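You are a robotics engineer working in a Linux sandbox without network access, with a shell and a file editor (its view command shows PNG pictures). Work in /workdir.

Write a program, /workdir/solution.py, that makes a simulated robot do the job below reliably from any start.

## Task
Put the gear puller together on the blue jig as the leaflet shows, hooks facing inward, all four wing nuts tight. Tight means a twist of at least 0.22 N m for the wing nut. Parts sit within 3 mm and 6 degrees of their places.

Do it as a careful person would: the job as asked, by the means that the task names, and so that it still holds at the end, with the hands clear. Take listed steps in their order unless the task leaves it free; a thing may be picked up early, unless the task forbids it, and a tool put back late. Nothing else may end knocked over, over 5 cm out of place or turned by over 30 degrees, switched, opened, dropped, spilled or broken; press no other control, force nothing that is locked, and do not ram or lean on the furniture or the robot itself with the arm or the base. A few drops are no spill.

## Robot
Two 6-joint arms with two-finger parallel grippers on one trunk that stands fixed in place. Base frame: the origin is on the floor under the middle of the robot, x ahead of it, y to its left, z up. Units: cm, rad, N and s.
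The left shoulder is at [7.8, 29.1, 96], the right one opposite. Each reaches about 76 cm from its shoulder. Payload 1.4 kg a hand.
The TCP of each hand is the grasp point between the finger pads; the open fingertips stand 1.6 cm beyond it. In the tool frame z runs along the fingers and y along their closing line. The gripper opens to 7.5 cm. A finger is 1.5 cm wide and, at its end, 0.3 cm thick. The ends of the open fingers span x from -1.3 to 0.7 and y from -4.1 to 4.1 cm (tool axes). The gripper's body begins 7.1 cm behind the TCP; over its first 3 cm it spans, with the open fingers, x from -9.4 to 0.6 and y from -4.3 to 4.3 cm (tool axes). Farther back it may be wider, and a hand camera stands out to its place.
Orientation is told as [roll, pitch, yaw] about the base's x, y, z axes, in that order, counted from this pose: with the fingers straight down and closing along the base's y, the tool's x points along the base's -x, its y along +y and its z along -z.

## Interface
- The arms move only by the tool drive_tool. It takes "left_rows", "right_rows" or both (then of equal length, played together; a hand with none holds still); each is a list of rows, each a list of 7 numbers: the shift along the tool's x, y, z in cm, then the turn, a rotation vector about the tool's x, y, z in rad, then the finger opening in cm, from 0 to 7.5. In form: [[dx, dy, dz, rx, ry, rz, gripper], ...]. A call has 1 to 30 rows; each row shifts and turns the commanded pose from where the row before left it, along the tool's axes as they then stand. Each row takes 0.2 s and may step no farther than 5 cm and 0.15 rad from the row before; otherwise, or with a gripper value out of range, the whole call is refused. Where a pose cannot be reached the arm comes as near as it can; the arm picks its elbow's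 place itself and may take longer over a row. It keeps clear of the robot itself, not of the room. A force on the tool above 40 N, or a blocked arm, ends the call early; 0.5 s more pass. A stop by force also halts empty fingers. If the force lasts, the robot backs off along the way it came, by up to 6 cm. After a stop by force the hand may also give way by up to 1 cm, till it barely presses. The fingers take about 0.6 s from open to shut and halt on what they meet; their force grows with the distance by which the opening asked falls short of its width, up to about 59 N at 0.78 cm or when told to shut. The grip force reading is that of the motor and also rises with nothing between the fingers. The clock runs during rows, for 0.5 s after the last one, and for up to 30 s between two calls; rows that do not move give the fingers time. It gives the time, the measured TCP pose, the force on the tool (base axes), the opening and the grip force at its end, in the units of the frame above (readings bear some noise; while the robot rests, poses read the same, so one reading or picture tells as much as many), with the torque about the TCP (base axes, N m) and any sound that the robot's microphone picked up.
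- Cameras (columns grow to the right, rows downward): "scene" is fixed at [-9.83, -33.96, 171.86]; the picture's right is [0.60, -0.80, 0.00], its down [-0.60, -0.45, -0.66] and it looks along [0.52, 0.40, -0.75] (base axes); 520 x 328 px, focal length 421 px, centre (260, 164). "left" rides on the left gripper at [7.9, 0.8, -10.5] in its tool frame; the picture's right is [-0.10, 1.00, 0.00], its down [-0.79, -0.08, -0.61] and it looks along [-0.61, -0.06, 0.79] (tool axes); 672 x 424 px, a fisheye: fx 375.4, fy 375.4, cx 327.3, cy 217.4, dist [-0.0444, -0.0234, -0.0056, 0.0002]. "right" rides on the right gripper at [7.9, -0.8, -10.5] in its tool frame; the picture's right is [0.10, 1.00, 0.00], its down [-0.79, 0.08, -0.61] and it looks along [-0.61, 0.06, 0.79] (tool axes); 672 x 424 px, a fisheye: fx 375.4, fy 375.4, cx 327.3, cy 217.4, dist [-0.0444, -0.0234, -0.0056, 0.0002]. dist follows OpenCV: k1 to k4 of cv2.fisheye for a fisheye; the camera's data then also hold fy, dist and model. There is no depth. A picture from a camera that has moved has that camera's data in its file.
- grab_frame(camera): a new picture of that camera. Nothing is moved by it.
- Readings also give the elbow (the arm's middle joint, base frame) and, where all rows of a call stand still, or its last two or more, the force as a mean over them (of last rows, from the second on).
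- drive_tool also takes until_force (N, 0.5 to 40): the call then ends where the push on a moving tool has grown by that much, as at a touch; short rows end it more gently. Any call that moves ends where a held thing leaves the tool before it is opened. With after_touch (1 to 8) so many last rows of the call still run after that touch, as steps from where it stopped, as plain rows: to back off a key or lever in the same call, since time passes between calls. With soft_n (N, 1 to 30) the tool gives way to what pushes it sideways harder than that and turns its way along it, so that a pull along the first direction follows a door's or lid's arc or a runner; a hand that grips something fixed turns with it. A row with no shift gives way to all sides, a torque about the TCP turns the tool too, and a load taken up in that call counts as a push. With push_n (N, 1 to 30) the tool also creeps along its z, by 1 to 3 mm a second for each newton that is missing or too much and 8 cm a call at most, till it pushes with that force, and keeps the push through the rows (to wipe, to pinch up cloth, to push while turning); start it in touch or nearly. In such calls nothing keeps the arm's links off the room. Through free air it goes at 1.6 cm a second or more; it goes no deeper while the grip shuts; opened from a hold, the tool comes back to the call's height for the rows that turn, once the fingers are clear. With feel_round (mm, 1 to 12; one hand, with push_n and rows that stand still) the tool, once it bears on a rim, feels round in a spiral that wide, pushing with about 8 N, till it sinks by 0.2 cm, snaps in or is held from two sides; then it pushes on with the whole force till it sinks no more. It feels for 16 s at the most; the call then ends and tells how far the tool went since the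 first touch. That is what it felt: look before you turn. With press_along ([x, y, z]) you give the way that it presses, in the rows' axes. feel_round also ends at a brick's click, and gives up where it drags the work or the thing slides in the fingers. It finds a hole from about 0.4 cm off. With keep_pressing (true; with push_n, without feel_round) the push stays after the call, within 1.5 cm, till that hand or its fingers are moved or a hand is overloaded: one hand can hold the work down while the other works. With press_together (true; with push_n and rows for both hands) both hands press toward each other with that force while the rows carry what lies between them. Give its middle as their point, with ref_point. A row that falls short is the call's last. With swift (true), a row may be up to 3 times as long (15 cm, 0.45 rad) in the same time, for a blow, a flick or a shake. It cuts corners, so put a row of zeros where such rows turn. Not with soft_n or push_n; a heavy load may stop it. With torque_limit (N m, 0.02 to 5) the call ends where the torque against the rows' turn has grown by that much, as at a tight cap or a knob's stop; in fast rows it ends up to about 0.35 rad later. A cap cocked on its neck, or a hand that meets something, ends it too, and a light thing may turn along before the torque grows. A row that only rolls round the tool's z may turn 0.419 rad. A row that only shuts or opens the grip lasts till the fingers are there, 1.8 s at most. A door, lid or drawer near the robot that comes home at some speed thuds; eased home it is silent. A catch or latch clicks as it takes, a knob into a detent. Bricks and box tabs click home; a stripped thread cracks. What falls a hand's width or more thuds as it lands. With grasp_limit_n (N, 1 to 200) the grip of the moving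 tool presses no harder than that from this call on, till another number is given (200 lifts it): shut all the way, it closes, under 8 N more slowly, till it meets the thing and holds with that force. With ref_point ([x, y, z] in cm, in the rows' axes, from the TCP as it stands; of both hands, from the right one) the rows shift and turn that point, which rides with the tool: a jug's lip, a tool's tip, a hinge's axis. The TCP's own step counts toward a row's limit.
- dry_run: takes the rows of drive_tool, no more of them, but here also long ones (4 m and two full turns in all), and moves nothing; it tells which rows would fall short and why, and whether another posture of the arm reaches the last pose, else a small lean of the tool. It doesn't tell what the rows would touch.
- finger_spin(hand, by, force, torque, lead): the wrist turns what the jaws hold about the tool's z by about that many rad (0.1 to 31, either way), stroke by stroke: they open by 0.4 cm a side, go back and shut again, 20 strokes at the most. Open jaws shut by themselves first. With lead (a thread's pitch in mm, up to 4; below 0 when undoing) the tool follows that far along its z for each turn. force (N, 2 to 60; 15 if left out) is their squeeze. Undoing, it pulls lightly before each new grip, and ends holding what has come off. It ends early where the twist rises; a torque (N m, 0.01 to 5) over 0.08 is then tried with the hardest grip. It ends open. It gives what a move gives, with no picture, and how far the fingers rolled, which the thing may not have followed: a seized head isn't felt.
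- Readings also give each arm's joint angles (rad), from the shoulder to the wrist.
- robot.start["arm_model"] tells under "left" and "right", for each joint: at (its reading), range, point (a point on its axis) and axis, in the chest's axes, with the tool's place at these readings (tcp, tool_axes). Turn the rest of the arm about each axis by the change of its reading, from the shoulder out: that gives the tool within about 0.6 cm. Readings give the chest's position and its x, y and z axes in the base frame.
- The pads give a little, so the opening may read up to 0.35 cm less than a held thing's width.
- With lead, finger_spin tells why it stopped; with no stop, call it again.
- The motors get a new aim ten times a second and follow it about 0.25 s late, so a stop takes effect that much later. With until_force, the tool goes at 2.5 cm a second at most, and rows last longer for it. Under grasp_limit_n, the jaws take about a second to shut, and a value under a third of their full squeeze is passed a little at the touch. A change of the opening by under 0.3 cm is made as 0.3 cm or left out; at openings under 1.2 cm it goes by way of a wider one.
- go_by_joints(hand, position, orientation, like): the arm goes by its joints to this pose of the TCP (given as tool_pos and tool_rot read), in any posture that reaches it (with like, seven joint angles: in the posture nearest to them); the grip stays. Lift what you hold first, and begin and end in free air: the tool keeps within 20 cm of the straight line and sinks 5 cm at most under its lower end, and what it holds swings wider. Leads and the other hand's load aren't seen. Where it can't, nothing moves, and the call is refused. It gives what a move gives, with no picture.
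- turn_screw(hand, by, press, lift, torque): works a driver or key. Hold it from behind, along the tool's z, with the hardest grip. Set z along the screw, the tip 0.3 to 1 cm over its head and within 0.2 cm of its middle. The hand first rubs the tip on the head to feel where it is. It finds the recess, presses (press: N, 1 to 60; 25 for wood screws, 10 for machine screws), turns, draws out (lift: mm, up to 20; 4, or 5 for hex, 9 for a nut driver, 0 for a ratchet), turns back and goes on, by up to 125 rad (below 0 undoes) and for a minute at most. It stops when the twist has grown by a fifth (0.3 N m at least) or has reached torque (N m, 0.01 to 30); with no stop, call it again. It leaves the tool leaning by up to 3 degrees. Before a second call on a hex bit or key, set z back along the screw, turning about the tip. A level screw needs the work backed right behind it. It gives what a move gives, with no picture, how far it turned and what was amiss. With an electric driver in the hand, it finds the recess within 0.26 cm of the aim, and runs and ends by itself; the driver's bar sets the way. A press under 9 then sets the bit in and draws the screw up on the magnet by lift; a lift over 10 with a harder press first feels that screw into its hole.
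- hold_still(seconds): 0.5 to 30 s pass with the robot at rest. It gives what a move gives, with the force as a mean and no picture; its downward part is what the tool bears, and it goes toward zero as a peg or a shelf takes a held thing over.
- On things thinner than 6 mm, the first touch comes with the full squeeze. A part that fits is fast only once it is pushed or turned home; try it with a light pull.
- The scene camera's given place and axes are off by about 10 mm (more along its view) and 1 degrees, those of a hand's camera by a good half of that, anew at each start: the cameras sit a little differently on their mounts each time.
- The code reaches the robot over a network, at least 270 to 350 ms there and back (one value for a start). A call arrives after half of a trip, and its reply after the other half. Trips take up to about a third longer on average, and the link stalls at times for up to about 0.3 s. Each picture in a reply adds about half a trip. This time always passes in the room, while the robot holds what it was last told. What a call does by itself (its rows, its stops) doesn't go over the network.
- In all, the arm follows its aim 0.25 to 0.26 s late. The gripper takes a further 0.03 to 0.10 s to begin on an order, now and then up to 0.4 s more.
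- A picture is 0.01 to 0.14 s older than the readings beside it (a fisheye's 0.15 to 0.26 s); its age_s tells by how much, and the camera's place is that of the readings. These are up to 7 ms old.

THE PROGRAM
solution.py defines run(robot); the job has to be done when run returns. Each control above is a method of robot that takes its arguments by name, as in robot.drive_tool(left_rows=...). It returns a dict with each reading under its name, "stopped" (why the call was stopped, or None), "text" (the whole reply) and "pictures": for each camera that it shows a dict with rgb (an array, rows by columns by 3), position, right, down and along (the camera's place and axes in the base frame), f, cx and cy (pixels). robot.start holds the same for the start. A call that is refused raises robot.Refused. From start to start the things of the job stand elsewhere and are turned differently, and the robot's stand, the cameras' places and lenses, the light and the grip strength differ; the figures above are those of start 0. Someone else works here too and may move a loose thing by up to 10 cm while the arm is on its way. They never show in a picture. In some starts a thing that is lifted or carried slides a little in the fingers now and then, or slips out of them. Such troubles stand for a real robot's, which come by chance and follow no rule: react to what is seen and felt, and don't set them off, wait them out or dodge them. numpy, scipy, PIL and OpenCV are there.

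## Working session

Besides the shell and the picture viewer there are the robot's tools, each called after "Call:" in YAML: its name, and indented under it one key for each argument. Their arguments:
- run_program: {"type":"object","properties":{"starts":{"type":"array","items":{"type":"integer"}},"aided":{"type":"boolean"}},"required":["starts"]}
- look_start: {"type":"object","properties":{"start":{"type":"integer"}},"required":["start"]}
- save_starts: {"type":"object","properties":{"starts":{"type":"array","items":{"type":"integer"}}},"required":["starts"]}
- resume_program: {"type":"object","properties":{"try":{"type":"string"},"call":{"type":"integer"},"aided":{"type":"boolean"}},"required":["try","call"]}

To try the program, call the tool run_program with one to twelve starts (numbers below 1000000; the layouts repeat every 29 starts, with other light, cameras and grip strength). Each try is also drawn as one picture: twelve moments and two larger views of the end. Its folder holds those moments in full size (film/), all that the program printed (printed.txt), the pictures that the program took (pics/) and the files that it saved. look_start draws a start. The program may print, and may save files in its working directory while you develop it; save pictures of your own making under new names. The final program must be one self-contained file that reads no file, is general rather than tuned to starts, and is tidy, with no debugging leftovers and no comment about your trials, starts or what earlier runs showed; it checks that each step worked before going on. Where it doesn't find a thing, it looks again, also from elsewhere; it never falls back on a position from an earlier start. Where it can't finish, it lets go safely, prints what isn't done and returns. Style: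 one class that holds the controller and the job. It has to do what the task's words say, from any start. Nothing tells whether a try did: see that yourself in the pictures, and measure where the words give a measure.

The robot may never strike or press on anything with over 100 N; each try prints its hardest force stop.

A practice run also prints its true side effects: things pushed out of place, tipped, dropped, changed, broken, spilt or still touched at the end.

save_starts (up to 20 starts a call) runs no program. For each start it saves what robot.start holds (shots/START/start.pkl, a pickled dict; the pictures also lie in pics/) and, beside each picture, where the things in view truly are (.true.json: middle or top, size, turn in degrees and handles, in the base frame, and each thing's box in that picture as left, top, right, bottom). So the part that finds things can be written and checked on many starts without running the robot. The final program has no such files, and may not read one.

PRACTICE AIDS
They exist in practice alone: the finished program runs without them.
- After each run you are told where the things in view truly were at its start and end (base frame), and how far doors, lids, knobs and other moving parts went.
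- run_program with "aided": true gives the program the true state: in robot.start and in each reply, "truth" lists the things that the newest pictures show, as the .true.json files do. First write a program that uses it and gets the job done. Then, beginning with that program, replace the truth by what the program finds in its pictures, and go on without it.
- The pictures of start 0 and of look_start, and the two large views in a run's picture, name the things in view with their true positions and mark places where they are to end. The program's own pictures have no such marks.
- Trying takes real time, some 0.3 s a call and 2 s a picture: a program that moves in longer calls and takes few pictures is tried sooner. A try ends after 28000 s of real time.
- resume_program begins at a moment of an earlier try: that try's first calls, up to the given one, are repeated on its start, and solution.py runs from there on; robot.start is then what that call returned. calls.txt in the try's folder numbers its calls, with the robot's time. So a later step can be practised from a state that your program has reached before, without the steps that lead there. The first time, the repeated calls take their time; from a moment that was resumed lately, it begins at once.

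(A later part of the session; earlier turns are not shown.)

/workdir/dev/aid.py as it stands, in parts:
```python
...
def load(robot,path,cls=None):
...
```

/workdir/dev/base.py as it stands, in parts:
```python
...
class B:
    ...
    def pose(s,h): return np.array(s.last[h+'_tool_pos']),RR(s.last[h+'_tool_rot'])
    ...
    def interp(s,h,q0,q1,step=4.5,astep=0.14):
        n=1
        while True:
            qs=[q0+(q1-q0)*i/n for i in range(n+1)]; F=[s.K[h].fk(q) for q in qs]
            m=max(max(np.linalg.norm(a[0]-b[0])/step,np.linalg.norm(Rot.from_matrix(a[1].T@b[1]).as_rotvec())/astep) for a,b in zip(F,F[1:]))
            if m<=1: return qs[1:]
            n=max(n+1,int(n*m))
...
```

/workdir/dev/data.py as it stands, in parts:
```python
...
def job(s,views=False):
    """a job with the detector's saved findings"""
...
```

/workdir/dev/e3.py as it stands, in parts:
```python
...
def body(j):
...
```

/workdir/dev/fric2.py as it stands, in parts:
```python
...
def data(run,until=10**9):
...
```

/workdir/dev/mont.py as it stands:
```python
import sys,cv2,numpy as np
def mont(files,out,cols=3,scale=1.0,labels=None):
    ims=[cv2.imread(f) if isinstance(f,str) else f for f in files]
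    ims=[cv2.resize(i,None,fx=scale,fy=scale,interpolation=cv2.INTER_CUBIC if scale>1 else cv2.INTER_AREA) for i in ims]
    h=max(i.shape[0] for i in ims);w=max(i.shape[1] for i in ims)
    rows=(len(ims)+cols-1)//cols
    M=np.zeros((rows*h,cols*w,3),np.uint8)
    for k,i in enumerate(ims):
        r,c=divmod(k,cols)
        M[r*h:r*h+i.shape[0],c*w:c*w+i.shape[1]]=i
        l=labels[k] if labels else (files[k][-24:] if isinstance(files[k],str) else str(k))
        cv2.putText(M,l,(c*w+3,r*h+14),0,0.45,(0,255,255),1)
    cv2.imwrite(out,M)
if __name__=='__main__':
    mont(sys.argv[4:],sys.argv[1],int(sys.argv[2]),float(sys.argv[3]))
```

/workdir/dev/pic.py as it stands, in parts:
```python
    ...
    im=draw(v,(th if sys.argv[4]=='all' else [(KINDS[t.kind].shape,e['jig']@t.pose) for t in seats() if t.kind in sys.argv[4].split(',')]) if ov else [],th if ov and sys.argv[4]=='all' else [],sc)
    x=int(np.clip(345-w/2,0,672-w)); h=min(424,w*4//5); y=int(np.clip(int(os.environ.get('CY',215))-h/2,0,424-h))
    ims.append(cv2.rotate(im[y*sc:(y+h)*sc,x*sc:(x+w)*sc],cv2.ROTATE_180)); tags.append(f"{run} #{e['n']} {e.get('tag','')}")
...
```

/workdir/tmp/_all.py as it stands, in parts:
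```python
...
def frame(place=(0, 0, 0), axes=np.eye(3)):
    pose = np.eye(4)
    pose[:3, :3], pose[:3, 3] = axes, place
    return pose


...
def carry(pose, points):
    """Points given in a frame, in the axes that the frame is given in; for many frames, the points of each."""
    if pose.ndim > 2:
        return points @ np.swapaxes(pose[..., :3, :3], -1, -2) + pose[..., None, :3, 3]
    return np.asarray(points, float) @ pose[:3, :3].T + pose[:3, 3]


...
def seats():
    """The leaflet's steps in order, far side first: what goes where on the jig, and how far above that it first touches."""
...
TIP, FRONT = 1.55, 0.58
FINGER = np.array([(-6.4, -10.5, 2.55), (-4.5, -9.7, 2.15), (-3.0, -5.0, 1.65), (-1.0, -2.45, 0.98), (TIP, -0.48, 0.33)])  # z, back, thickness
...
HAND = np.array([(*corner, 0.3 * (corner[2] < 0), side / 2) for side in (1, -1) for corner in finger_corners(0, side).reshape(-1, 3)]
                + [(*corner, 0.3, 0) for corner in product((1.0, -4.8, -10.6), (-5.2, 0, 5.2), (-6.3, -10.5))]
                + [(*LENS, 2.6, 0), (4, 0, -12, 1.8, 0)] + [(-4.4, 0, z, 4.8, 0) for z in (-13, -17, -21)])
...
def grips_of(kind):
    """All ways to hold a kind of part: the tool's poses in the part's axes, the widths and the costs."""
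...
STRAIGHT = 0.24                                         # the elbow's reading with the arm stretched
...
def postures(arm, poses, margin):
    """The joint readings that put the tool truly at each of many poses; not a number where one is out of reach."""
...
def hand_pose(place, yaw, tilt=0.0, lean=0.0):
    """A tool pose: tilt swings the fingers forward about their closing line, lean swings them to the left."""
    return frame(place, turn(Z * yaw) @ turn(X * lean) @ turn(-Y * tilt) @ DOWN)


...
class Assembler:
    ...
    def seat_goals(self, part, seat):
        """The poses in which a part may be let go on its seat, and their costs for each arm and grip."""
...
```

```bash
cd /workdir; cat > dev/body3.py <<'EOF'
exec(open('/workdir/dev/lib.py').read())
from scipy.optimize import least_squares
L,F=pickle.load(open('/workdir/tmp/body.pkl','rb'))
def poses(D,dx=0): return np.array([hand_pose((d['x']+dx,d['y'],d['z']),d['yaw'],d['tilt'],d['lean']) for d in D]),np.array([d['op'] for d in D])
TL,OL=poses(L); TF,OF=poses(F)
def model(p,T,O,which=False):
    xf,yh,z0,z1,m,cx,cz,cr,cy,bx,by,bz,wr=p
    zs=np.linspace(-6.4,TIP,9); back=np.interp(zs,FINGER[:,0],FINGER[:,1]); th=np.interp(zs,FINGER[:,0],FINGER[:,2])
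    P=[(x,s*t,z,0,s/2,0) for z,b,t in zip(zs,back,th) for x in (FRONT,(FRONT+b)/2,b) for s in (1,-1)]
    P+=[(x,y,z,0,0,1) for x in np.linspace(bx,-10.6,4) for y in (-by,0,by) for z in (bz,-8.5,-10.5)]
    P+=[(cx,y,cz,cr,0,2) for y in (-cy,0,cy)]
    P+=[(-4.4,0,z,wr,0,3) for z in (-13,-17,-21)]
    P=np.array(P); pts=carry(T,P[:,:3]+np.multiply.outer(O,P[:,4])[...,None]*Y)
    over=np.abs(pts-(0,0,(z0+z1)/2))-(xf,yh,(z1-z0)/2)
    g=np.linalg.norm(np.maximum(over,0),axis=-1)+np.minimum(over.max(-1),0)-P[:,3]-m
    return (g.min(1),P[g.argmin(1),5]) if which else g.min(1)
def res(p): return np.r_[model(p,TL,OL),np.minimum(model(p,TF,OF),0)]
best=None
for z0 in (70,78):
  for z1 in (81,83):
    r=least_squares(res,[15,42,z0,z1,1.5,7.9,-10.5,2,0.5,1,5,-6.3,4],loss='soft_l1',f_scale=0.2); print(r.cost,r.x)
    if best is None or r.cost<best.cost: best=r
g,w=model(best.x,TL,OL,True)
for k in range(4): print(k,(w==k).sum(),np.percentile(g[w==k],[0,2,10,50,90,98,100]) if (w==k).any() else '')
print('free',np.sort(model(best.x,TF,OF))[:8])
for k in np.argsort(-np.abs(g))[:20]: d=L[k]; print('%.2f'%g[k],w[k],d['h'],'y %.1f z %.1f yaw %.2f tilt %.2f lean %.2f op %.1f x %.1f'%(d['y'],d['z'],d['yaw'],d['tilt'],d['lean'],d['op'],d['x']))
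EOF
python3 dev/body3.py
```

```text
57.02742596918878 [ 28.588  55.014  66.983  99.879 -11.804   8.679 -13.457   0.413  -0.896   0.402   5.659  -4.716  -2.985]
57.047386865622514 [ 23.573  49.826  71.998  94.884  -6.79    8.602 -13.521   0.473   0.86    0.412   5.665  -4.727   0.637]
56.19437850198995 [ 30.669  57.093  65.979 101.784 -13.68    8.974 -13.187   0.028  -1.058   0.285   5.462  -4.766  -3.439]
56.19469743383524 [ 29.056  55.48   67.591 100.171 -12.067   8.987 -13.177   0.02   -1.062   0.285   5.462  -4.766   0.307]
0 172 [-2.273 -0.765 -0.516  0.035  3.192  6.038  6.952]
1 320 [-2.25  -1.43  -0.764  0.01   0.319  0.721  6.043]
2 187 [-1.414 -1.134 -0.875  0.043  0.538  0.736  1.273]
3 0 
free [-2.021 -1.931 -1.083 -0.96  -0.907 -0.847 -0.806 -0.654]
6.95 0.0 left y 22.2 z 94.0 yaw -0.37 tilt 0.61 lean 0.00 op 2.5 x 26.0
6.79 0.0 right y -22.9 z 95.4 yaw 0.48 tilt 0.63 lean 0.00 op 2.5 x 24.8
6.25 0.0 left y 25.3 z 95.9 yaw -0.83 tilt -0.09 lean 0.00 op 5.4 x 11.8
6.13 0.0 right y -20.6 z 95.9 yaw 0.21 tilt 0.27 lean 0.00 op 2.5 x 10.5
6.04 1.0 right y -30.1 z 84.6 yaw -0.05 tilt 0.18 lean 0.00 op 2.5 x 25.1
5.91 0.0 left y 18.5 z 95.7 yaw -0.63 tilt 0.46 lean 0.00 op 2.5 x 18.8
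5.89 0.0 right y -28.2 z 95.6 yaw -0.16 tilt 0.05 lean 0.00 op 2.5 x 14.1
5.67 0.0 right y -36.0 z 91.4 yaw -0.62 tilt 0.51 lean 0.00 op 2.5 x 25.6
5.41 0.0 right y -34.0 z 95.1 yaw 1.04 tilt 0.19 lean 0.00 op 5.4 x 17.0
5.37 0.0 left y 29.2 z 82.3 yaw 0.02 tilt 0.04 lean 0.00 op 2.5 x 23.2
4.90 0.0 right y -29.7 z 85.6 yaw -0.24 tilt 0.43 lean 0.00 op 5.4 x 26.2
4.47 0.0 left y 30.8 z 91.3 yaw 0.12 tilt 0.18 lean 0.00 op 5.4 x 22.7
4.37 0.0 right y -38.8 z 94.1 yaw -0.18 tilt 0.41 lean 0.00 op 5.4 x 12.5
4.16 0.0 right y -30.0 z 93.9 yaw 0.41 tilt 0.33 lean 0.00 op 2.5 x 15.0
3.65 0.0 right y -26.6 z 82.7 yaw -0.12 tilt -0.05 lean 0.00 op 5.4 x 21.6
3.62 1.0 right y -24.4 z 82.1 yaw 0.17 tilt 0.14 lean 0.00 op 2.5 x 23.0
3.62 0.0 right y -26.0 z 93.9 yaw 0.98 tilt 0.46 lean -0.42 op 2.5 x 18.9
3.24 0.0 left y 24.6 z 86.9 yaw -0.27 tilt 0.07 lean 0.03 op 5.4 x 22.4
3.21 0.0 left y 26.2 z 93.0 yaw -0.50 tilt 0.37 lean 0.00 op 5.4 x 21.4
3.21 0.0 right y -28.1 z 94.0 yaw -0.27 tilt -0.12 lean -0.40 op 5.4 x 13.7
```

```bash
cd /workdir; cat > dev/body3.py <<'EOF'
exec(open('/workdir/dev/lib.py').read())
from scipy.optimize import least_squares
L,F=pickle.load(open('/workdir/tmp/body.pkl','rb'))
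def poses(D,dx=0): return np.array([hand_pose((d['x']+dx,d['y'],d['z']),d['yaw'],d['tilt'],d['lean']) for d in D]),np.array([d['op'] for d in D])
TL,OL=poses(L); TF,OF=poses(F)
names='xf yh z0 z1 fm fr fz c1x c1z c1y c1r c2x c2z c2y c2r bx by bz bb br wr'.split()
def model(p,T,O,which=False):
    xf,yh,z0,z1,fm,fr,fz,c1x,c1z,c1y,c1r,c2x,c2z,c2y,c2r,bx,by,bz,bb,br,wr=p
    zs=np.linspace(-6.4,TIP,9); back=np.interp(zs,FINGER[:,0],FINGER[:,1]); th=np.interp(zs,FINGER[:,0],FINGER[:,2])
    P=[(x,s*t,z,fm,s/2,0) for z,b,t in zip(zs,back,th) for x in (FRONT,(FRONT+b)/2,b) for s in (1,-1)]
    P+=[(x,y,z,br,0,1) for x in np.linspace(bx,bb,4) for y in (-by,0,by) for z in (bz,-8.5,-10.5)]
    P+=[(c1x,y,c1z,c1r,0,2) for y in (-c1y,0,c1y)]+[(c2x,y,c2z,c2r,0,3) for y in (-c2y,0,c2y)]
    P+=[(-4.4,0,z,wr,0,4) for z in (-13,-17,-21)]
    P=np.array(P); pts=carry(T,P[:,:3]+np.multiply.outer(O,P[:,4])[...,None]*Y)
    over=np.abs(pts-(0,0,(z0+z1)/2))-(xf,yh,(z1-z0)/2)
    g=np.linalg.norm(np.maximum(over,0),axis=-1)+np.minimum(over.max(-1),0)-P[:,3]
    rad=np.hypot(pts[...,0]-6,np.abs(pts[...,1])-30)-fr; g2=np.hypot(np.maximum(rad,0),np.maximum(pts[...,2]-fz,0))+np.minimum(np.maximum(rad,pts[...,2]-fz),0)-P[:,3]
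    gg=np.minimum(g,g2)
    return (gg.min(1),P[gg.argmin(1),5]+10*(g2.min(1)<g.min(1))) if which else gg.min(1)
p0=np.array([15,42,78,84,1.5,5,100,7.9,-10.5,1,3,9,-13,1,2,1,4,-7,-9.4,1.5,5.])
def res(p): return np.r_[model(p,TL,OL),np.minimum(model(p,TF,OF),0),0.05*(p-p0),3*(p[4]-1.5)]
best=None
for z0 in (76,80):
  for z1 in (84,86):
    q=p0.copy(); q[2:4]=z0,z1
    r=least_squares(res,q,loss='soft_l1',f_scale=0.2); print(r.cost,dict(zip(names,r.x.round(1).tolist())))
    if best is None or r.cost<best.cost: best=r
g,w=model(best.x,TL,OL,True)
for k in np.unique(w): print(k,(w==k).sum(),np.percentile(g[w==k],[0,2,10,50,90,98,100]))
print('free',np.sort(model(best.x,TF,OF))[:8])
for k in np.argsort(-np.abs(g))[:20]: d=L[k]; print('%.2f'%g[k],w[k],d['h'],'y %.1f z %.1f yaw %.2f tilt %.2f lean %.2f op %.1f x %.1f'%(d['y'],d['z'],d['yaw'],d['tilt'],d['lean'],d['op'],d['x']))
EOF
python3 dev/body3.py
```

```text
33.8369750598818 {'xf': 17.5, 'yh': 44.3, 'z0': 80.2, 'z1': 87.7, 'fm': -0.3, 'fr': 6.4, 'fz': 101.0, 'c1x': 7.5, 'c1z': -12.2, 'c1y': -0.5, 'c1r': 0.3, 'c2x': 9.8, 'c2z': -12.8, 'c2y': 0.2, 'c2r': -0.8, 'bx': 2.2, 'by': 13.6, 'bz': -2.8, 'bb': -11.1, 'br': -3.6, 'wr': 2.2}
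29.72221170965066 {'xf': 17.3, 'yh': 43.6, 'z0': 79.3, 'z1': 86.4, 'fm': -0.3, 'fr': 6.8, 'fz': 99.8, 'c1x': 9.6, 'c1z': -9.2, 'c1y': 0.9, 'c1r': -1.7, 'c2x': 8.6, 'c2z': -12.3, 'c2y': 0.6, 'c2r': 0.5, 'bx': -0.1, 'by': 5.4, 'bz': -4.5, 'bb': -7.3, 'br': 0.0, 'wr': 3.3}
29.574598249639717 {'xf': 17.5, 'yh': 44.0, 'z0': 79.2, 'z1': 86.1, 'fm': -0.4, 'fr': 6.8, 'fz': 100.5, 'c1x': 8.0, 'c1z': -11.3, 'c1y': -0.2, 'c1r': 0.4, 'c2x': 9.7, 'c2z': -12.2, 'c2y': 1.8, 'c2r': -0.9, 'bx': 0.2, 'by': 5.9, 'bz': -4.9, 'bb': -7.3, 'br': -0.6, 'wr': -0.6}
49.94652437949962 {'xf': 17.9, 'yh': 45.1, 'z0': 80.7, 'z1': 85.9, 'fm': -0.4, 'fr': 7.3, 'fz': 99.7, 'c1x': 7.0, 'c1z': -11.3, 'c1y': 0.0, 'c1r': 0.8, 'c2x': 8.6, 'c2z': -12.4, 'c2y': 1.0, 'c2r': -0.2, 'bx': 1.0, 'by': 18.4, 'bz': 103.3, 'bb': -3.0, 'br': -8.8, 'wr': 4.4}
0.0 198 [-0.725 -0.558 -0.39  -0.029  0.438  1.345  1.65 ]
1.0 245 [-1.927 -1.316 -0.543  0.008  0.249  0.537  0.871]
2.0 60 [-0.714 -0.604 -0.387 -0.004  0.538  0.629  0.86 ]
3.0 123 [-1.578 -1.352 -0.892  0.057  0.281  0.538  0.836]
10.0 6 [-0.565 -0.552 -0.501  0.051  0.531  0.533  0.533]
11.0 7 [-0.325 -0.316 -0.28   0.669  1.01   1.032  1.037]
12.0 7 [-1.351 -1.32  -1.197 -0.087  0.622  1.231  1.383]
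13.0 33 [-1.747 -1.709 -1.582 -0.028  1.096  1.55   1.793]
free [-0.428 -0.395 -0.049  0.006  0.009  0.204  0.285  0.312]
-1.93 1.0 left y 27.3 z 75.5 yaw -1.53 tilt -0.46 lean 0.42 op 5.4 x 23.4
-1.82 1.0 left y 50.6 z 76.0 yaw -0.44 tilt -0.04 lean 0.46 op 2.5 x 18.6
1.79 13.0 left y 46.0 z 83.8 yaw 0.66 tilt 0.59 lean -0.18 op 2.5 x 21.9
-1.75 13.0 right y -28.6 z 77.0 yaw 0.11 tilt -0.14 lean 0.00 op 2.5 x 18.1
-1.69 13.0 right y -26.7 z 75.5 yaw 0.42 tilt -0.04 lean 0.00 op 2.5 x 19.3
1.65 0.0 right y -25.4 z 87.2 yaw 1.42 tilt 0.33 lean 0.00 op 2.5 x 20.6
-1.60 13.0 left y 35.8 z 83.9 yaw 0.04 tilt 0.11 lean 0.00 op 5.4 x 19.5
-1.59 13.0 right y -33.6 z 77.0 yaw -0.17 tilt -0.16 lean 0.00 op 5.4 x 17.6
-1.58 3.0 left y 18.7 z 77.0 yaw -1.03 tilt 0.60 lean 0.00 op 5.4 x 24.1
-1.55 1.0 right y 2.2 z 76.0 yaw 1.57 tilt -0.50 lean -0.36 op 5.4 x 24.1
-1.54 13.0 left y 33.0 z 82.6 yaw -0.25 tilt 0.03 lean 0.00 op 5.4 x 18.5
1.45 0.0 right y -0.4 z 82.5 yaw 1.42 tilt 0.29 lean 0.00 op 2.5 x 22.1
-1.44 3.0 right y 3.1 z 75.5 yaw 0.98 tilt 0.47 lean 0.00 op 5.4 x 24.6
1.44 0.0 right y 2.0 z 81.8 yaw 1.58 tilt 0.55 lean 0.21 op 2.5 x 21.1
1.43 0.0 left y 39.7 z 83.0 yaw 1.12 tilt -0.31 lean 0.00 op 2.5 x 21.0
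1.41 13.0 right y -30.1 z 84.6 yaw -0.05 tilt 0.18 lean 0.00 op 2.5 x 25.1
-1.41 13.0 right y -31.6 z 85.1 yaw 0.11 tilt 0.13 lean 0.30 op 5.4 x 18.6
-1.39 1.0 right y -17.3 z 77.0 yaw 1.11 tilt -0.09 lean -0.44 op 5.4 x 23.9
1.38 12.0 left y 18.5 z 95.7 yaw -0.63 tilt 0.46 lean 0.00 op 2.5 x 18.8
-1.37 1.0 right y -29.7 z 75.5 yaw 1.89 tilt -0.49 lean 0.00 op 5.4 x 24.6
```

```bash
cd /workdir; cat > dev/body4.py <<'EOF'
exec(open('/workdir/dev/lib.py').read())
from scipy.optimize import least_squares
L,F=pickle.load(open('/workdir/tmp/body.pkl','rb'))
def poses(D,dx=0): return np.array([hand_pose((d['x']+dx,d['y'],d['z']),d['yaw'],d['tilt'],d['lean']) for d in D]),np.array([d['op'] for d in D])
TL,OL=poses(L); TF,OF=poses(F)
S0=np.array([(7.9,0.5,-10.5,2,0),(9,0.5,-13,2,0),(5,0.5,-12,2,0),(0,3,-7,1.5,0.3),(-4.4,3,-7,1.5,0.3),(-9,3,-7,1.5,0.3),(-4.4,1,-13,4,0),(-4.4,1,-18,4,0),(0,4,-10,1,0),(-9,4,-10,1,0)],float)
FP=HAND[:40]
def model(p,T,O,which=False):
    xf,yh,z0,z1,m,fr,fz=p[:7]; S=p[7:].reshape(-1,5)
    P=np.vstack([FP*(1,1,1,0,1),S,S*(1,-1,1,1,-1)]); pts=carry(T,P[:,:3]+np.multiply.outer(O,P[:,4])[...,None]*Y)
    over=np.abs(pts-(0,0,(z0+z1)/2))-(xf,yh,(z1-z0)/2)
    g=np.linalg.norm(np.maximum(over,0),axis=-1)+np.minimum(over.max(-1),0)-P[:,3]-m
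    rad=np.hypot(pts[...,0]-6,np.abs(pts[...,1])-30)-fr; g2=np.hypot(np.maximum(rad,0),np.maximum(pts[...,2]-fz,0))+np.minimum(np.maximum(rad,pts[...,2]-fz),0)-P[:,3]-m
    gg=np.minimum(g,g2); k=gg.argmin(1)
    return (gg.min(1),np.where(k<40,-1,(k-40)%len(S))+100*(g2.min(1)<g.min(1))) if which else gg.min(1)
p0=np.r_[15,42,81,84,2,4,100,S0.ravel()]
w=np.r_[[.05]*7,np.tile([.1,.1,.1,.2,.5],len(S0))]
def res(p): return np.r_[model(p,TL,OL),np.minimum(model(p,TF,OF),0),w*(p-p0)]
r=least_squares(res,p0,max_nfev=40); r=least_squares(res,r.x,loss='soft_l1',f_scale=0.3,max_nfev=60)
print(r.cost,r.x[:7].round(2)); print(r.x[7:].reshape(-1,5).round(2))
g,w=model(r.x,TL,OL,True)
for k in np.unique(w): print(k,(w==k).sum(),np.percentile(g[w==k],[0,2,10,50,90,98,100]))
print('free',np.sort(model(r.x,TF,OF))[:8])
for k in np.argsort(-np.abs(g))[:12]: d=L[k]; print('%.2f'%g[k],w[k],d['h'],'y %.1f z %.1f yaw %.2f tilt %.2f lean %.2f op %.1f x %.1f'%(d['y'],d['z'],d['yaw'],d['tilt'],d['lean'],d['op'],d['x']))
EOF
time python3 dev/body4.py
```

```text
30.727570641406892 [ 18.61  45.28  78.64  87.52  -1.51   8.08 101.63]
[[  7.76   0.29 -11.76   0.97  -0.05]
 [  9.45   3.11 -12.73  -0.21  -0.71]
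 [  0.79  -0.12 -14.81   0.72  -0.01]
 [ -0.48   4.95  -4.98   0.84  -0.  ]
 [ -5.07   2.65  -5.96   2.66   0.07]
 [ -8.27   4.71  -5.85   0.94   0.01]
 [ -5.66   0.05 -13.59   3.13  -0.01]
 [ -4.55   0.92 -19.26   3.79  -0.17]
 [ -0.2    6.69  -8.42  -0.79  -0.14]
 [ -8.67   4.8   -6.67   0.76   0.01]]
-1 158 [-0.972 -0.7   -0.527 -0.018  0.484  1.014  1.871]
0 67 [-0.923 -0.719 -0.482  0.004  0.446  0.785  0.867]
1 122 [-1.201 -1.129 -0.701  0.01   0.521  0.802  0.911]
3 196 [-0.415 -0.327 -0.199 -0.015  0.208  0.536  0.73 ]
4 13 [-0.271 -0.269 -0.249 -0.027  0.225  0.375  0.42 ]
5 32 [-0.188 -0.186 -0.167 -0.01   0.152  0.281  0.327]
6 3 [-0.082 -0.079 -0.07  -0.021  0.007  0.013  0.015]
7 2 [-0.352 -0.344 -0.313 -0.159 -0.005  0.026  0.033]
8 15 [-0.365 -0.344 -0.27   0.016  0.152  0.26   0.296]
9 21 [-0.145 -0.121 -0.077  0.008  0.077  0.097  0.106]
99 5 [-0.399 -0.394 -0.373  0.272  0.795  1.031  1.09 ]
100 9 [-1.448 -1.343 -0.923 -0.3    0.794  1.517  1.697]
101 29 [-1.739 -1.7   -1.362 -0.097  0.993  1.437  1.487]
103 6 [-0.643 -0.627 -0.565  0.164  0.712  0.841  0.873]
108 1 [0.242 0.242 0.242 0.242 0.242 0.242 0.242]
free [-0.073  0.009  0.063  0.066  0.156  0.218  0.28   0.381]
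1.87 -1 right y -25.4 z 87.2 yaw 1.42 tilt 0.33 lean 0.00 op 2.5 x 20.6
-1.74 101 right y -26.7 z 75.5 yaw 0.42 tilt -0.04 lean 0.00 op 2.5 x 19.3
1.70 100 left y 18.5 z 95.7 yaw -0.63 tilt 0.46 lean 0.00 op 2.5 x 18.8
-1.67 101 right y -28.6 z 77.0 yaw 0.11 tilt -0.14 lean 0.00 op 2.5 x 18.1
-1.59 101 right y -33.6 z 77.0 yaw -0.17 tilt -0.16 lean 0.00 op 5.4 x 17.6
1.49 101 left y 46.0 z 83.8 yaw 0.66 tilt 0.59 lean -0.18 op 2.5 x 21.9
-1.45 100 right y -16.8 z 89.8 yaw 1.47 tilt 0.23 lean 0.00 op 5.4 x 12.3
1.40 101 right y -26.6 z 82.7 yaw -0.12 tilt -0.05 lean 0.00 op 5.4 x 21.6
1.38 -1 left y 9.4 z 87.2 yaw -0.90 tilt 0.08 lean 0.00 op 2.5 x 20.0
-1.30 101 left y 25.1 z 75.5 yaw -0.39 tilt -0.03 lean 0.00 op 2.5 x 19.1
-1.27 101 right y -33.6 z 79.0 yaw -0.41 tilt 0.31 lean -0.15 op 2.5 x 22.6
-1.20 1 right y 4.3 z 76.0 yaw 0.83 tilt 0.29 lean -0.32 op 2.5 x 27.4
real	0m20.141s
user	0m25.539s
sys	0m1.459s
```

```bash
cd /workdir; awk '/seat 11/,0' runs/027_start13/log.txt | grep -v -E 'identify|review' | head -120 | cut -c1-150
```

```text
######## seat 11 washer t 1225.9 cpu 96
649 === move washer washer right True 2.18 [32.6, -22.8, 75.6] 19.97 2.20 1225.90
651 refit washer 0.71 [ -0.1   0.5   0.0 | -0.1  -0.0  -0.1]
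656 reach 0.65 [ -0.2   0.6   0.3 | -0.8   0.3   0.2]
657 shut 2.20 2.11 10.90
659 held washer 0.71 [  0.3   1.3   1.3 | -0.1  -1.0   1.0] 2.11
662 held washer 0.73 [  0.1   0.1  -0.3 |  0.5   0.1  -0.1] 2.11
662 jig 0.71 [  0.2   0.5   0.8]
665 aimed [ -1.9   3.1  13.8 | -0.0  -0.1   0.4]
666 tap [ -0.5  -0.9   4.0 | -1.3  -0.1   0.0]
667 sunk [ -0.7  -0.2   3.8 | -1.2  -0.2   0.1]
670 jig None None
670 confirm washer 0.60 [ -0.1  -0.0   4.5 |  0.1  -0.0   0.0]
670 !! trouble a washer is not on its seat
678 slot washer 0.00
678 === move washer washer right True 2.22 [32.7, -28.6, 75.6] 19.97 2.20 1272.60
680 refit washer 0.71 [ -0.8   0.6  -0.0 | -0.0   0.0   0.0]
687 reach 0.53 [  0.1   0.2   0.6 |  0.3   0.2   0.6]
688 shut 2.20 2.11 11.30
690 held washer 0.72 [  0.3   1.2   1.0 | -0.4  -0.0   0.1] 2.11
693 held washer 0.69 [  0.1   0.2   0.1 | -1.5   0.4  -0.3] 2.11
693 jig 0.73 [  0.0   0.2   0.9]
696 aimed [  1.4   2.0  16.6 | -0.9   0.5  -0.1]
697 tap [ -2.4   2.0   8.6 | -1.7   1.2   0.2]
698 shaken [  0.3   1.1   6.8 | -1.8   1.0   0.9]
699 sunk [ -0.6   1.4   4.9 | -2.0   1.2   0.9]
702 jig None None
702 confirm washer 0.46 [ -0.4   0.0   6.2 | -0.1  -0.2   0.0]
702 !! trouble a washer is not on its seat
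710 slot washer 0.00
710 slot washer 0.00
710 === move washer washer right True 2.20 [32.9, -34.4, 75.6] 20.04 2.20 1328.30
712 refit washer 0.73 [ -0.9  -0.9   0.0 | -0.0   0.0   0.4]
718 reach 0.89 [  1.2   0.2  -0.1 | -0.5  -0.8   0.5]
719 shut 2.20 2.11 12.00
721 held washer 0.68 [ -0.1  -0.3   0.3 |  2.3   1.2   0.8] 2.11
724 held washer 0.69 [ -0.3  -0.3  -0.1 | -0.6  -0.7  -0.8] 2.11
724 jig 0.73 [ -0.2   0.8   0.7]
725 aimed [  1.1   0.3  16.7 |  0.3  -0.0   0.3]
726 tap [ -0.3  -0.8   8.8 | -0.1   0.6   0.1]
727 shaken [ -1.9   1.6   8.8 | -0.2   0.5   0.7]
728 tap [  0.4  -0.4   8.3 | -0.5   0.2   0.1]
729 shaken [ -0.9   1.6   8.2 | -0.9  -0.1   0.8]
730 tap [ -1.3  -3.2   8.6 | -1.4   0.0   0.0]
731 shaken [ -2.7  -0.9   7.4 | -1.7  -0.1   0.6]
732 sunk [ -2.2  -1.5   5.8 | -1.5   0.0   0.4]
735 jig 0.71 [  0.4   2.2   0.8]
735 confirm washer 0.56 [  0.2   0.0   1.8 | -0.2   0.2   0.0]
STATE s12 735
######## seat 12 washer t 1380.0 cpu 108
735 === move washer washer right True 2.26 [33.1, -40.2, 75.6] 20.04 2.20 1380.00
737 refit washer 0.69 [ -0.7  -0.9   0.0 | -0.1  -0.0  -0.2]
742 reach 0.40 [  0.3  -0.2  -0.5 |  0.1  -0.6   0.7]
743 shut 2.20 2.11 11.10
745 held washer 0.65 [ -0.1  -0.3   0.3 |  1.9   0.7   0.5] 2.11
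748 held washer 0.78 [ -0.2  -0.2  -0.5 | -3.6   0.3   0.1] 2.11
748 jig None None
751 aimed [ -1.5   2.2  16.9 |  0.2  -0.3   0.1]
752 tap [ -1.9   1.8   7.6 | -0.8  -0.6   0.5]
753 sunk [ -0.9   0.6   5.3 | -0.9  -0.4   0.1]
756 jig 0.77 [  0.7   1.3   0.8]
756 confirm washer 0.51 [  0.1   0.0   2.3 | -0.0   0.0  -0.0]
STATE s13 756
######## seat 13 washer t 1418.1 cpu 109
END 1424.8 cpu 110.377645297
```

```bash
cd /workdir; awk '/seat 11/,/seat 16/' runs/027_start22/log.txt | grep -v -E 'identify|review|jig' | head -150 | cut -c1-130
```

```text
######## seat 11 washer t 704.0 cpu 64
360 === move washer washer right True 1.74 [32.3, -29.2, 75.5] 9.95 2.20 704.00
362 refit washer 0.77 [ -0.4   0.2   0.1 | -0.0   0.0   0.1]
371 reach 1.09 [  1.4  -0.2   0.1 |  0.2  -0.1  -0.5]
372 shut 2.20 2.11 11.60
374 held washer 0.77 [ -0.3  -0.3  -0.6 |  0.6   0.2   0.5] 2.11
377 held washer 0.77 [ -0.1  -0.1  -0.1 |  1.2  -0.3   0.3] 2.11
380 aimed [  2.6  -1.1  14.3 |  0.9  -1.0  -0.0]
381 tap [ -3.0  -0.1  10.1 |  0.8   0.3   0.2]
382 shaken [ -2.1  -0.9   9.9 |  0.7   0.3   0.9]
383 tap [  0.8  -1.6   7.5 |  0.7   0.1  -0.1]
384 sunk [  0.2   0.6   1.6 |  0.6   0.3   0.0]
387 confirm washer 0.69 [  0.4  -0.0  -0.3 |  0.4   0.1  -0.0]
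STATE s12 387
######## seat 12 washer t 750.2 cpu 65
387 === move washer washer right True 1.80 [32.1, -35.1, 75.5] 10.05 2.20 750.20
389 refit washer 0.75 [ -1.3  -2.1   0.0 | -0.0   0.0  -0.1]
391 reach 0.91 [  0.5  -1.1   0.4 |  0.2   0.1   0.1]
392 shut 2.20 2.11 10.80
394 held washer 0.76 [  0.2  -0.7   0.1 | -0.3  -0.5  -0.3] 2.11
397 held washer 0.74 [  0.1  -0.3  -0.2 | -1.0  -0.0  -0.0] 2.11
397 aimed [  0.3  -1.5  16.3 |  0.1  -0.4   0.0]
398 tap [  1.2   1.1   7.6 |  0.5  -0.3   0.0]
399 sunk [  1.7   0.8   2.5 |  0.5  -0.1  -0.3]
402 confirm washer 0.56 [ -0.1  -0.0   1.8 |  0.3  -0.1   0.0]
STATE s13 402
######## seat 13 washer t 780.0 cpu 66
402 === move washer washer right True 1.66 [31.9, -40.9, 75.5] 5.06 2.20 780.00
404 refit washer 0.79 [ -0.0  -1.7  -0.1 |  0.0  -0.0   0.1]
406 reach 0.50 [  0.6  -0.6   0.4 |  0.1   0.1  -0.2]
407 shut 2.20 2.11 10.80
409 held washer 0.70 [  0.3  -0.1   0.1 |  0.0   0.1   0.4] 2.11
412 held washer 0.67 [  0.1  -0.0  -0.2 | -1.9   0.0   0.1] 2.11
415 aimed [ -0.1  -1.8  15.2 |  1.0  -1.0  -0.2]
416 tap [ -0.3  -0.0   9.2 |  1.1  -0.9   0.2]
417 shaken [  0.2   0.7   3.9 |  1.3  -0.7   0.9]
418 sunk [ -0.0   0.1   2.0 |  1.2  -0.5   0.5]
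421 confirm washer 0.67 [  0.1  -0.0   0.5 | -0.2  -0.0   0.0]
STATE s14 421
######## seat 14 washer t 818.3 cpu 68
421 === move washer washer right True 1.64 [31.7, -46.8, 75.6] 5.05 2.20 818.30
423 refit washer 0.75 [ -0.2  -1.3   0.0 | -0.0  -0.0   0.2]
425 reach 0.40 [ -0.2   0.2  -0.5 | -0.1  -0.1  -0.0]
426 shut 2.20 2.11 10.80
428 held washer 0.77 [  0.3  -0.2   0.0 | -0.4   0.0   0.0] 2.11
431 held washer 0.74 [ -0.0  -0.1  -0.3 | -1.3  -0.1   0.1] 2.11
434 aimed [  0.1  -1.6  14.1 |  0.6  -0.5  -0.1]
435 tap [  1.6  -1.3   8.9 |  0.8  -0.4  -0.2]
436 shaken [  2.4  -1.4   7.4 |  0.9  -0.4   0.7]
437 sunk [  0.8   0.3   1.7 |  0.9  -0.1   0.9]
440 confirm washer 0.77 [ -0.0   0.0   0.4 | -0.2  -0.0  -0.0]
STATE s15 440
######## seat 15 nut t 857.1 cpu 70
440 === move nut nut right True 0.18 [37.6, -40.9, 74.7] 9.96 1.88 857.10
442 refit nut 0.78 [ -1.7   1.6   0.0 | -0.1  -0.0  -0.4]
446 reach 0.73 [  0.3   0.7  -0.7 | -0.0   0.5  -0.1]
448 shut 1.88 1.77 52.30
450 held nut 0.72 [ -0.1  -0.2  -0.1 | -0.8  -0.0   0.3] 1.77
453 held nut 0.68 [  0.2  -0.1  -0.0 |  0.5  -0.5  -0.5] 1.77
456 aimed [  1.0  -2.9  15.0 | -0.5   0.2  -0.2]
457 tap [  0.9   1.5   6.4 |  0.2   0.5   0.2]
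458 tap [  1.3   0.2   6.6 |  0.1   0.5  -0.1]
459 tap [  1.0   1.1   6.7 |  0.1   0.5   0.2]
460 tap [  1.6  -0.1   6.8 |  0.2   0.5  -0.1]
461 twisted [  0.5  -2.1   5.9 | -0.0  -0.2 -163.0]
463 wobble 0.08
466 nut 0.72 [  0.2  -0.1   8.6 |  0.0  -0.1  92.7] off [  1.2   0.3   2.0 | -0.3   0.2   1.2]
466 stroke 0 right 12 1.88 1.30 9.79
470 swung 1.49 [  3.7  -0.7   1.2 |  0.1   0.2   0.4]
471 shut 1.88 1.83 30.20
472 twisted True 0.14 [0.02, -0.13, 0.1] [  0.8   1.4  -0.8 |  0.0  -0.2 -179.2]
475 nut 0.71 [  0.2   0.1   7.7 | -0.2   0.1 -86.3] off [  0.5  -0.4  -0.2 |  0.0  -0.3   0.3]
475 stroke 1 right 12 1.88 1.30 9.84
479 swung 1.60 [  3.8  -0.2   1.2 | -0.3   0.1  -0.8]
480 shut 1.88 1.80 30.00
481 twisted True 0.17 [0.03, -0.08, 0.09] [  0.2  -0.7  -1.0 |  0.1  -0.7 -179.1]
484 nut 0.72 [  0.3   0.2   7.0 |  0.1   0.2  94.7] off [  1.1  -0.5   0.5 | -0.1  -0.1   0.1]
484 stroke 2 right 12 1.88 1.30 9.80
488 swung 1.14 [  2.6  -0.2  -0.0 |  0.0   0.0  -0.1]
489 shut 1.88 1.80 30.20
490 twisted True 0.15 [0.03, -0.03, 0.06] [ -1.3   0.2  -1.2 | -0.4  -0.5 -179.1]
493 nut 0.73 [  0.2   0.2   6.3 | -0.1   0.2 -84.5] off [  1.4   0.9   0.1 |  0.5   0.0  -0.2]
493 stroke 3 right 12 1.88 1.30 9.90
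495 swung 0.91 [  2.1  -0.7  -1.4 |  0.1   0.1   0.7]
496 shut 1.88 1.80 29.90
497 twisted True 0.15 [-0.05, 0.0, 0.08] [ -0.9   2.3  -0.8 | -0.1  -0.3 -178.9]
500 nut 0.72 [  0.3   0.1   5.6 |  0.1   0.1  96.5] off [ -1.9  -0.3   0.2 | -0.1   0.0  -0.1]
500 stroke 4 right 12 1.88 1.30 9.87
502 swung 0.89 [  1.9   0.2   0.6 | -0.1   0.2  -0.4]
503 shut 1.88 1.80 29.50
504 twisted True 0.20 [0.07, -0.03, 0.07] [ -0.5   2.1  -1.0 | -0.1  -0.3 -178.7]
507 nut 0.75 [  0.3   0.2   4.8 | -0.2   0.1 -82.3] off [  1.1   0.3  -0.1 |  0.2  -0.1   0.1]
507 stroke 5 right 12 1.88 0.80 9.87
509 swung 0.67 [  1.0  -1.2  -0.3 |  0.1   0.4   0.7]
510 shut 1.88 1.77 30.20
511 twisted True 0.15 [-0.01, -0.01, 0.08] [  0.3  -0.4  -0.8 | -0.2  -0.0 -179.3]
514 nut 0.73 [  0.2   0.0   3.9 |  0.1   0.1  99.3] off [ -0.4   0.6   0.3 | -0.2   0.3   0.7]
514 stroke 6 right 12 1.88 0.80 9.83
518 swung 1.22 [  2.3  -0.6   1.5 | -0.1  -0.2  -0.1]
519 shut 1.88 1.80 29.70
520 twisted True 0.11 [-0.03, -0.08, 0.07] [ -0.1   1.2  -1.2 |  0.3  -0.1 -179.3]
523 nut 0.76 [  0.3   0.0   3.3 | -0.0   0.1 -80.4] off [  1.0   0.2   0.5 | -0.2  -0.2  -0.2]
523 stroke 7 right 12 1.88 0.80 9.85
525 swung 0.60 [  1.4  -0.9   0.2 |  0.0  -0.4   0.4]
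526 shut 1.88 1.77 30.40
527 twisted True 0.13 [-0.05, -0.06, 0.06] [ -0.5   0.8  -1.0 | -0.1  -0.6 -179.1]
530 nut 0.75 [  0.2  -0.0   2.4 |  0.1  -0.0 100.5] off [ -1.2   0.1   0.5 | -0.1  -0.2  -0.1]
530 stroke 8 right 12 1.88 0.80 9.99
532 swung 0.64 [  1.1  -1.2  -0.3 | -0.1  -0.5   0.1]
533 shut 1.88 1.77 30.70
535 twisted True 0.09 [-0.02, -0.11, 0.07] [ -0.7   2.5  -1.2 |  0.2  -0.2 -179.3]
538 nut 0.75 [  0.3   0.0   1.5 | -0.1   0.1 -79.4] off [  1.9   0.5   0.3 | -0.2   0.1  -0.5]
538 stroke 9 right 12 1.88 0.80 9.98
540 swung 0.43 [  0.2  -0.3   0.6 |  0.2  -0.4   0.4]
541 shut 1.88 1.77 30.40
543 twisted True 0.10 [-0.04, -0.04, 0.08] [ -0.8   1.8  -1.2 |  0.3  -0.3 -179.2]
546 nut 0.71 [  0.2   0.0   1.1 |  0.2   0.1 101.2] off [ -1.6  -0.2   0.7 |  0.3   0.0  -0.2]
546 stroke 10 right 12 1.88 0.80 9.78
549 swung 0.61 [  0.6  -0.4   0.8 |  0.4   0.3   0.1]
550 shut 1.88 1.77 30.30
552 twisted True 0.17 [-0.02, -0.11, 0.2] [ -1.2   1.7  -0.2 |  0.7  -0.4 -178.7]
555 nut 0.57 [  0.2   0.1   0.1 | -0.0  -0.2 -64.0] off [  3.0   1.0  -0.5 | -0.3  -0.2  13.6]
555 stroke 11 right 12 1.88 0.80 9.63
557 swung 0.47 [  0.8  -0.2   0.6 | -0.0  -0.5  -0.8]
558 shut 1.88 1.80 30.20
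!! 559 drive_tool stopped in row 6 (right hand): the torque grew by the amount asked; the commanded pose is now the measured one [
560 twisted False -0.17 [0.09, -0.11, -0.01] [ -1.1   2.2  -0.2 | -0.1   0.0 -22.3]
561 proof 0.42 [0.17, -0.07, 0.46] [ -1.5   2.1  -0.3 | -0.2   0.1 -25.1]
564 nut 0.68 [  0.3  -0.1   0.3 |  0.1  -0.1 118.2] off [  1.4   2.4   0.6 | -1.1   0.3 -152.9]
STATE s16 565
######## seat 16 nut t 1172.5 cpu 74
```

```bash
cd /workdir; cat > dev/far.py <<'EOF'
exec(open('/workdir/dev/data.py').read())
for s in map(int,sys.argv[1:]):
    j=job(s); p=next(p for p in j.parts if p.kind=='bolt'); seat=j.seats[0]; g=grips_of('bolt')
    goals,costs=j.seat_goals(p,seat)
    T=np.array([x.pose for x in goals])[:,None]@g.tools; out={}
    for ai,a in enumerate(j.arms):
        q=postures(a,frame(1.2*Z)@T,0.1); q0=postures(a,T,0.1)
        for gi,k in zip(*np.nonzero(np.isfinite(costs[:,ai]))):
            t=round(np.degrees(np.arcsin(-T[gi,k,2,0]))); b=min(q[gi,k,2],q0[gi,k,2])+a.error[2]-STRAIGHT
            if g.widths[k]<2 and b>out.get((a.name[0],t),(0,))[0]: out[a.name[0],t]=(round(float(b),2),round(float(costs[gi,ai,k]),1))
    print(s,(j.jig.pose@seat.pose)[:3,3].round(1),{k:v for k,v in sorted(out.items()) if k[1]>=15})
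EOF
python3 dev/far.py 8 9 10 25 27 3 18; grep -E '===|!!' runs/027_start8/log.txt | cut -c1-170 | head -30
```

```text
8 [64.3 15.1 75.6] {('l', 30): (0.49, 1.6), ('l', 35): (0.76, 1.0), ('l', 40): (0.95, 1.9), ('l', 45): (1.11, 1.9), ('l', 50): (1.24, 2.4), ('l', 55): (1.35, 3.6)}
9 [58.3 -5.3 75.6] {('l', 35): (0.35, 3.3), ('l', 40): (0.67, 2.7), ('l', 45): (0.87, 3.2), ('l', 50): (1.03, 3.7), ('l', 55): (1.15, 4.5), ('r', 25): (0.52, 1.2), ('r', 30): (0.78, 0.8), ('r', 35): (0.97, 1.5), ('r', 40): (1.13, 1.9), ('r', 45): (1.27, 1.9), ('r', 50): (1.38, 2.9), ('r', 55): (1.48, 3.5)}
10 [ 59.7 -11.3  75.6] {('l', 50): (0.57, 2.9), ('l', 55): (0.77, 6.1), ('r', 20): (0.31, 1.6), ('r', 25): (0.66, 1.0), ('r', 30): (0.88, 1.2), ('r', 35): (1.06, 1.0), ('r', 40): (1.2, 1.9), ('r', 45): (1.33, 2.4), ('r', 50): (1.45, 2.4), ('r', 55): (1.54, 3.5)}
25 [60.2 -9.3 75.6] {('l', 45): (0.34, 3.2), ('l', 50): (0.64, 2.4), ('l', 55): (0.82, 4.5), ('r', 25): (0.49, 0.8), ('r', 30): (0.76, 0.7), ('r', 35): (0.95, 1.5), ('r', 40): (1.11, 1.9), ('r', 45): (1.25, 2.4), ('r', 50): (1.37, 2.4), ('r', 55): (1.47, 3.6)}
27 [55.4 15.9 75.6] {('l', 15): (0.77, 2.2), ('l', 20): (0.97, 2.7), ('l', 25): (1.14, 3.3), ('l', 30): (1.28, 2.8), ('l', 35): (1.41, 3.3), ('l', 40): (1.53, 3.9), ('l', 45): (1.64, 4.6), ('l', 50): (1.74, 3.4), ('l', 55): (1.82, 3.7), ('r', 45): (0.28, 3.3), ('r', 50): (0.61, 3.5), ('r', 55): (0.8, 5.6)}
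3 [55.3  8.2 75.6] {('l', 15): (0.44, 1.1), ('l', 20): (0.73, 0.7), ('l', 25): (0.94, 0.5), ('l', 30): (1.11, 0.7), ('l', 35): (1.26, 1.0), ('l', 40): (1.39, 1.4), ('l', 45): (1.5, 2.4), ('l', 50): (1.61, 2.4), ('l', 55): (1.7, 6.1), ('r', 35): (0.47, 1.4), ('r', 40): (0.73, 1.9), ('r', 45): (0.92, 2.4), ('r', 50): (1.07, 2.9), ('r', 55): (1.19, 3.5)}
18 [53.7 26.1 75.6] {('l', 15): (1.07, 0.6), ('l', 20): (1.23, 0.2), ('l', 25): (1.36, 1.0), ('l', 30): (1.49, 1.2), ('l', 35): (1.61, 1.0), ('l', 40): (1.72, 1.4), ('l', 45): (1.82, 1.9), ('l', 50): (1.91, 2.4), ('l', 55): (1.99, 6.0)}
87 === move bolt yoke left False 5.32 [51.5, 29.3, 76.5] 10.46 1.31 174.90
113 === move bolt bolt left True 1.42 [54.2, 14.9, 75.1] 30.25 1.00 228.60
133 === move bolt bolt left True 0.48 [38.2, 11.6, 74.0] 20.10 1.00 259.90
157 === move bolt bolt right True 5.25 [62.7, -34.9, 74.0] 50.01 1.00 296.00
166 !! trouble a pose is out of reach
178 === move bolt bolt right True 5.04 [62.6, -34.8, 74.0] 50.02 1.00 333.90
188 !! trouble a pose is out of reach
200 === move bolt bolt right True 5.25 [62.6, -34.7, 74.1] 50.12 1.00 370.50
207 !! trouble a pose is out of reach
219 === move bolt bolt right True 5.45 [62.6, -34.6, 74.1] 50.10 1.00 405.00
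227 !! trouble a pose is out of reach
239 === move bolt bolt right True 5.48 [62.6, -34.9, 74.0] 50.17 1.00 440.70
250 !! trouble a pose is out of reach
262 === move bolt bolt right True 5.37 [62.7, -34.9, 74.0] 50.18 1.00 478.90
271 !! trouble a pose is out of reach
283 === move bolt bolt right True 5.46 [62.6, -35.1, 74.0] 50.05 1.00 516.50
291 !! trouble a pose is out of reach
303 === move bolt bolt right True 5.86 [62.5, -35.1, 74.1] 54.87 1.00 554.80
310 !! trouble a pose is out of reach
322 === move bolt bolt right True 5.90 [62.6, -35.0, 74.0] 50.01 1.00 591.40
345 !! trouble a bolt is not on its seat
360 === move bolt bolt left True 0.40 [53.6, 21.1, 76.1] 16.17 1.00 666.00
362 === move bolt bolt left True 0.41 [52.0, 22.0, 76.1] 16.33 1.00 679.50
364 !! trouble a bolt is not where it was
424 === move bolt bolt left True 0.54 [53.8, 19.9, 76.4] 13.63 1.00 808.90
426 !! trouble a bolt is not where it was
452 === move bolt bolt right False 10.83 [32.2, -17.4, 74.9] 35.00 1.00 888.40
455 !! trouble a bolt is not where it was
469 === move bolt bolt left True 3.78 [55.0, 27.6, 75.7] -0.07 1.00 939.70
472 !! trouble a bolt is not where it was
```

```bash
cd /workdir; CY=235 python3 dev/pic.py 027_start13:662,670,702,735,748,756,027_start22:387,402,421,440,434,453 110 3
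```

```text
(no output)
```

View /workdir/tmp/a.png

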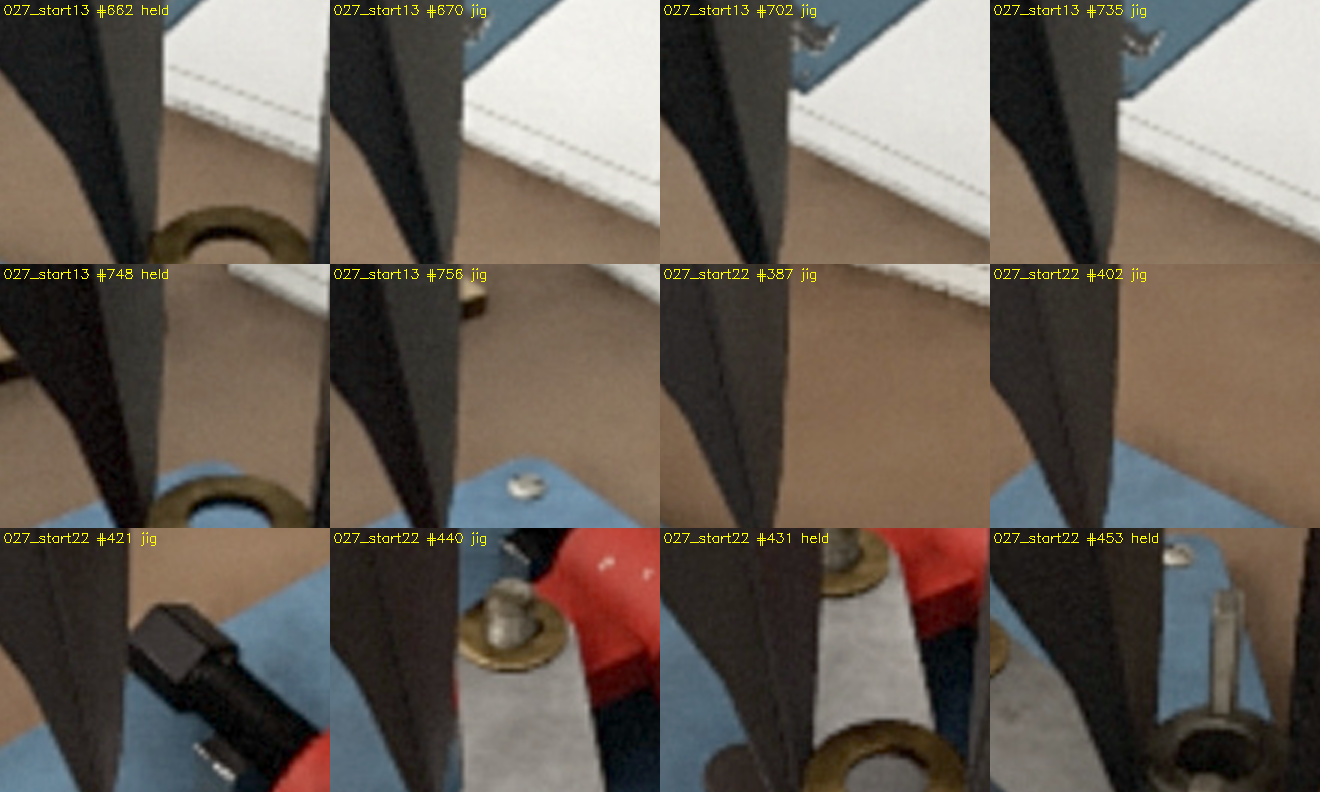

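```bash
cd /workdir; sed -i 's/np.clip(345-w\/2/np.clip(int(os.environ.get("CX",335))-w\/2/' dev/pic.py; CY=150 python3 dev/pic.py 027_start13:662,670,702,735,748,756,027_start22:387,402,421,440,434,453 110 3
```

```text
(no output)
```

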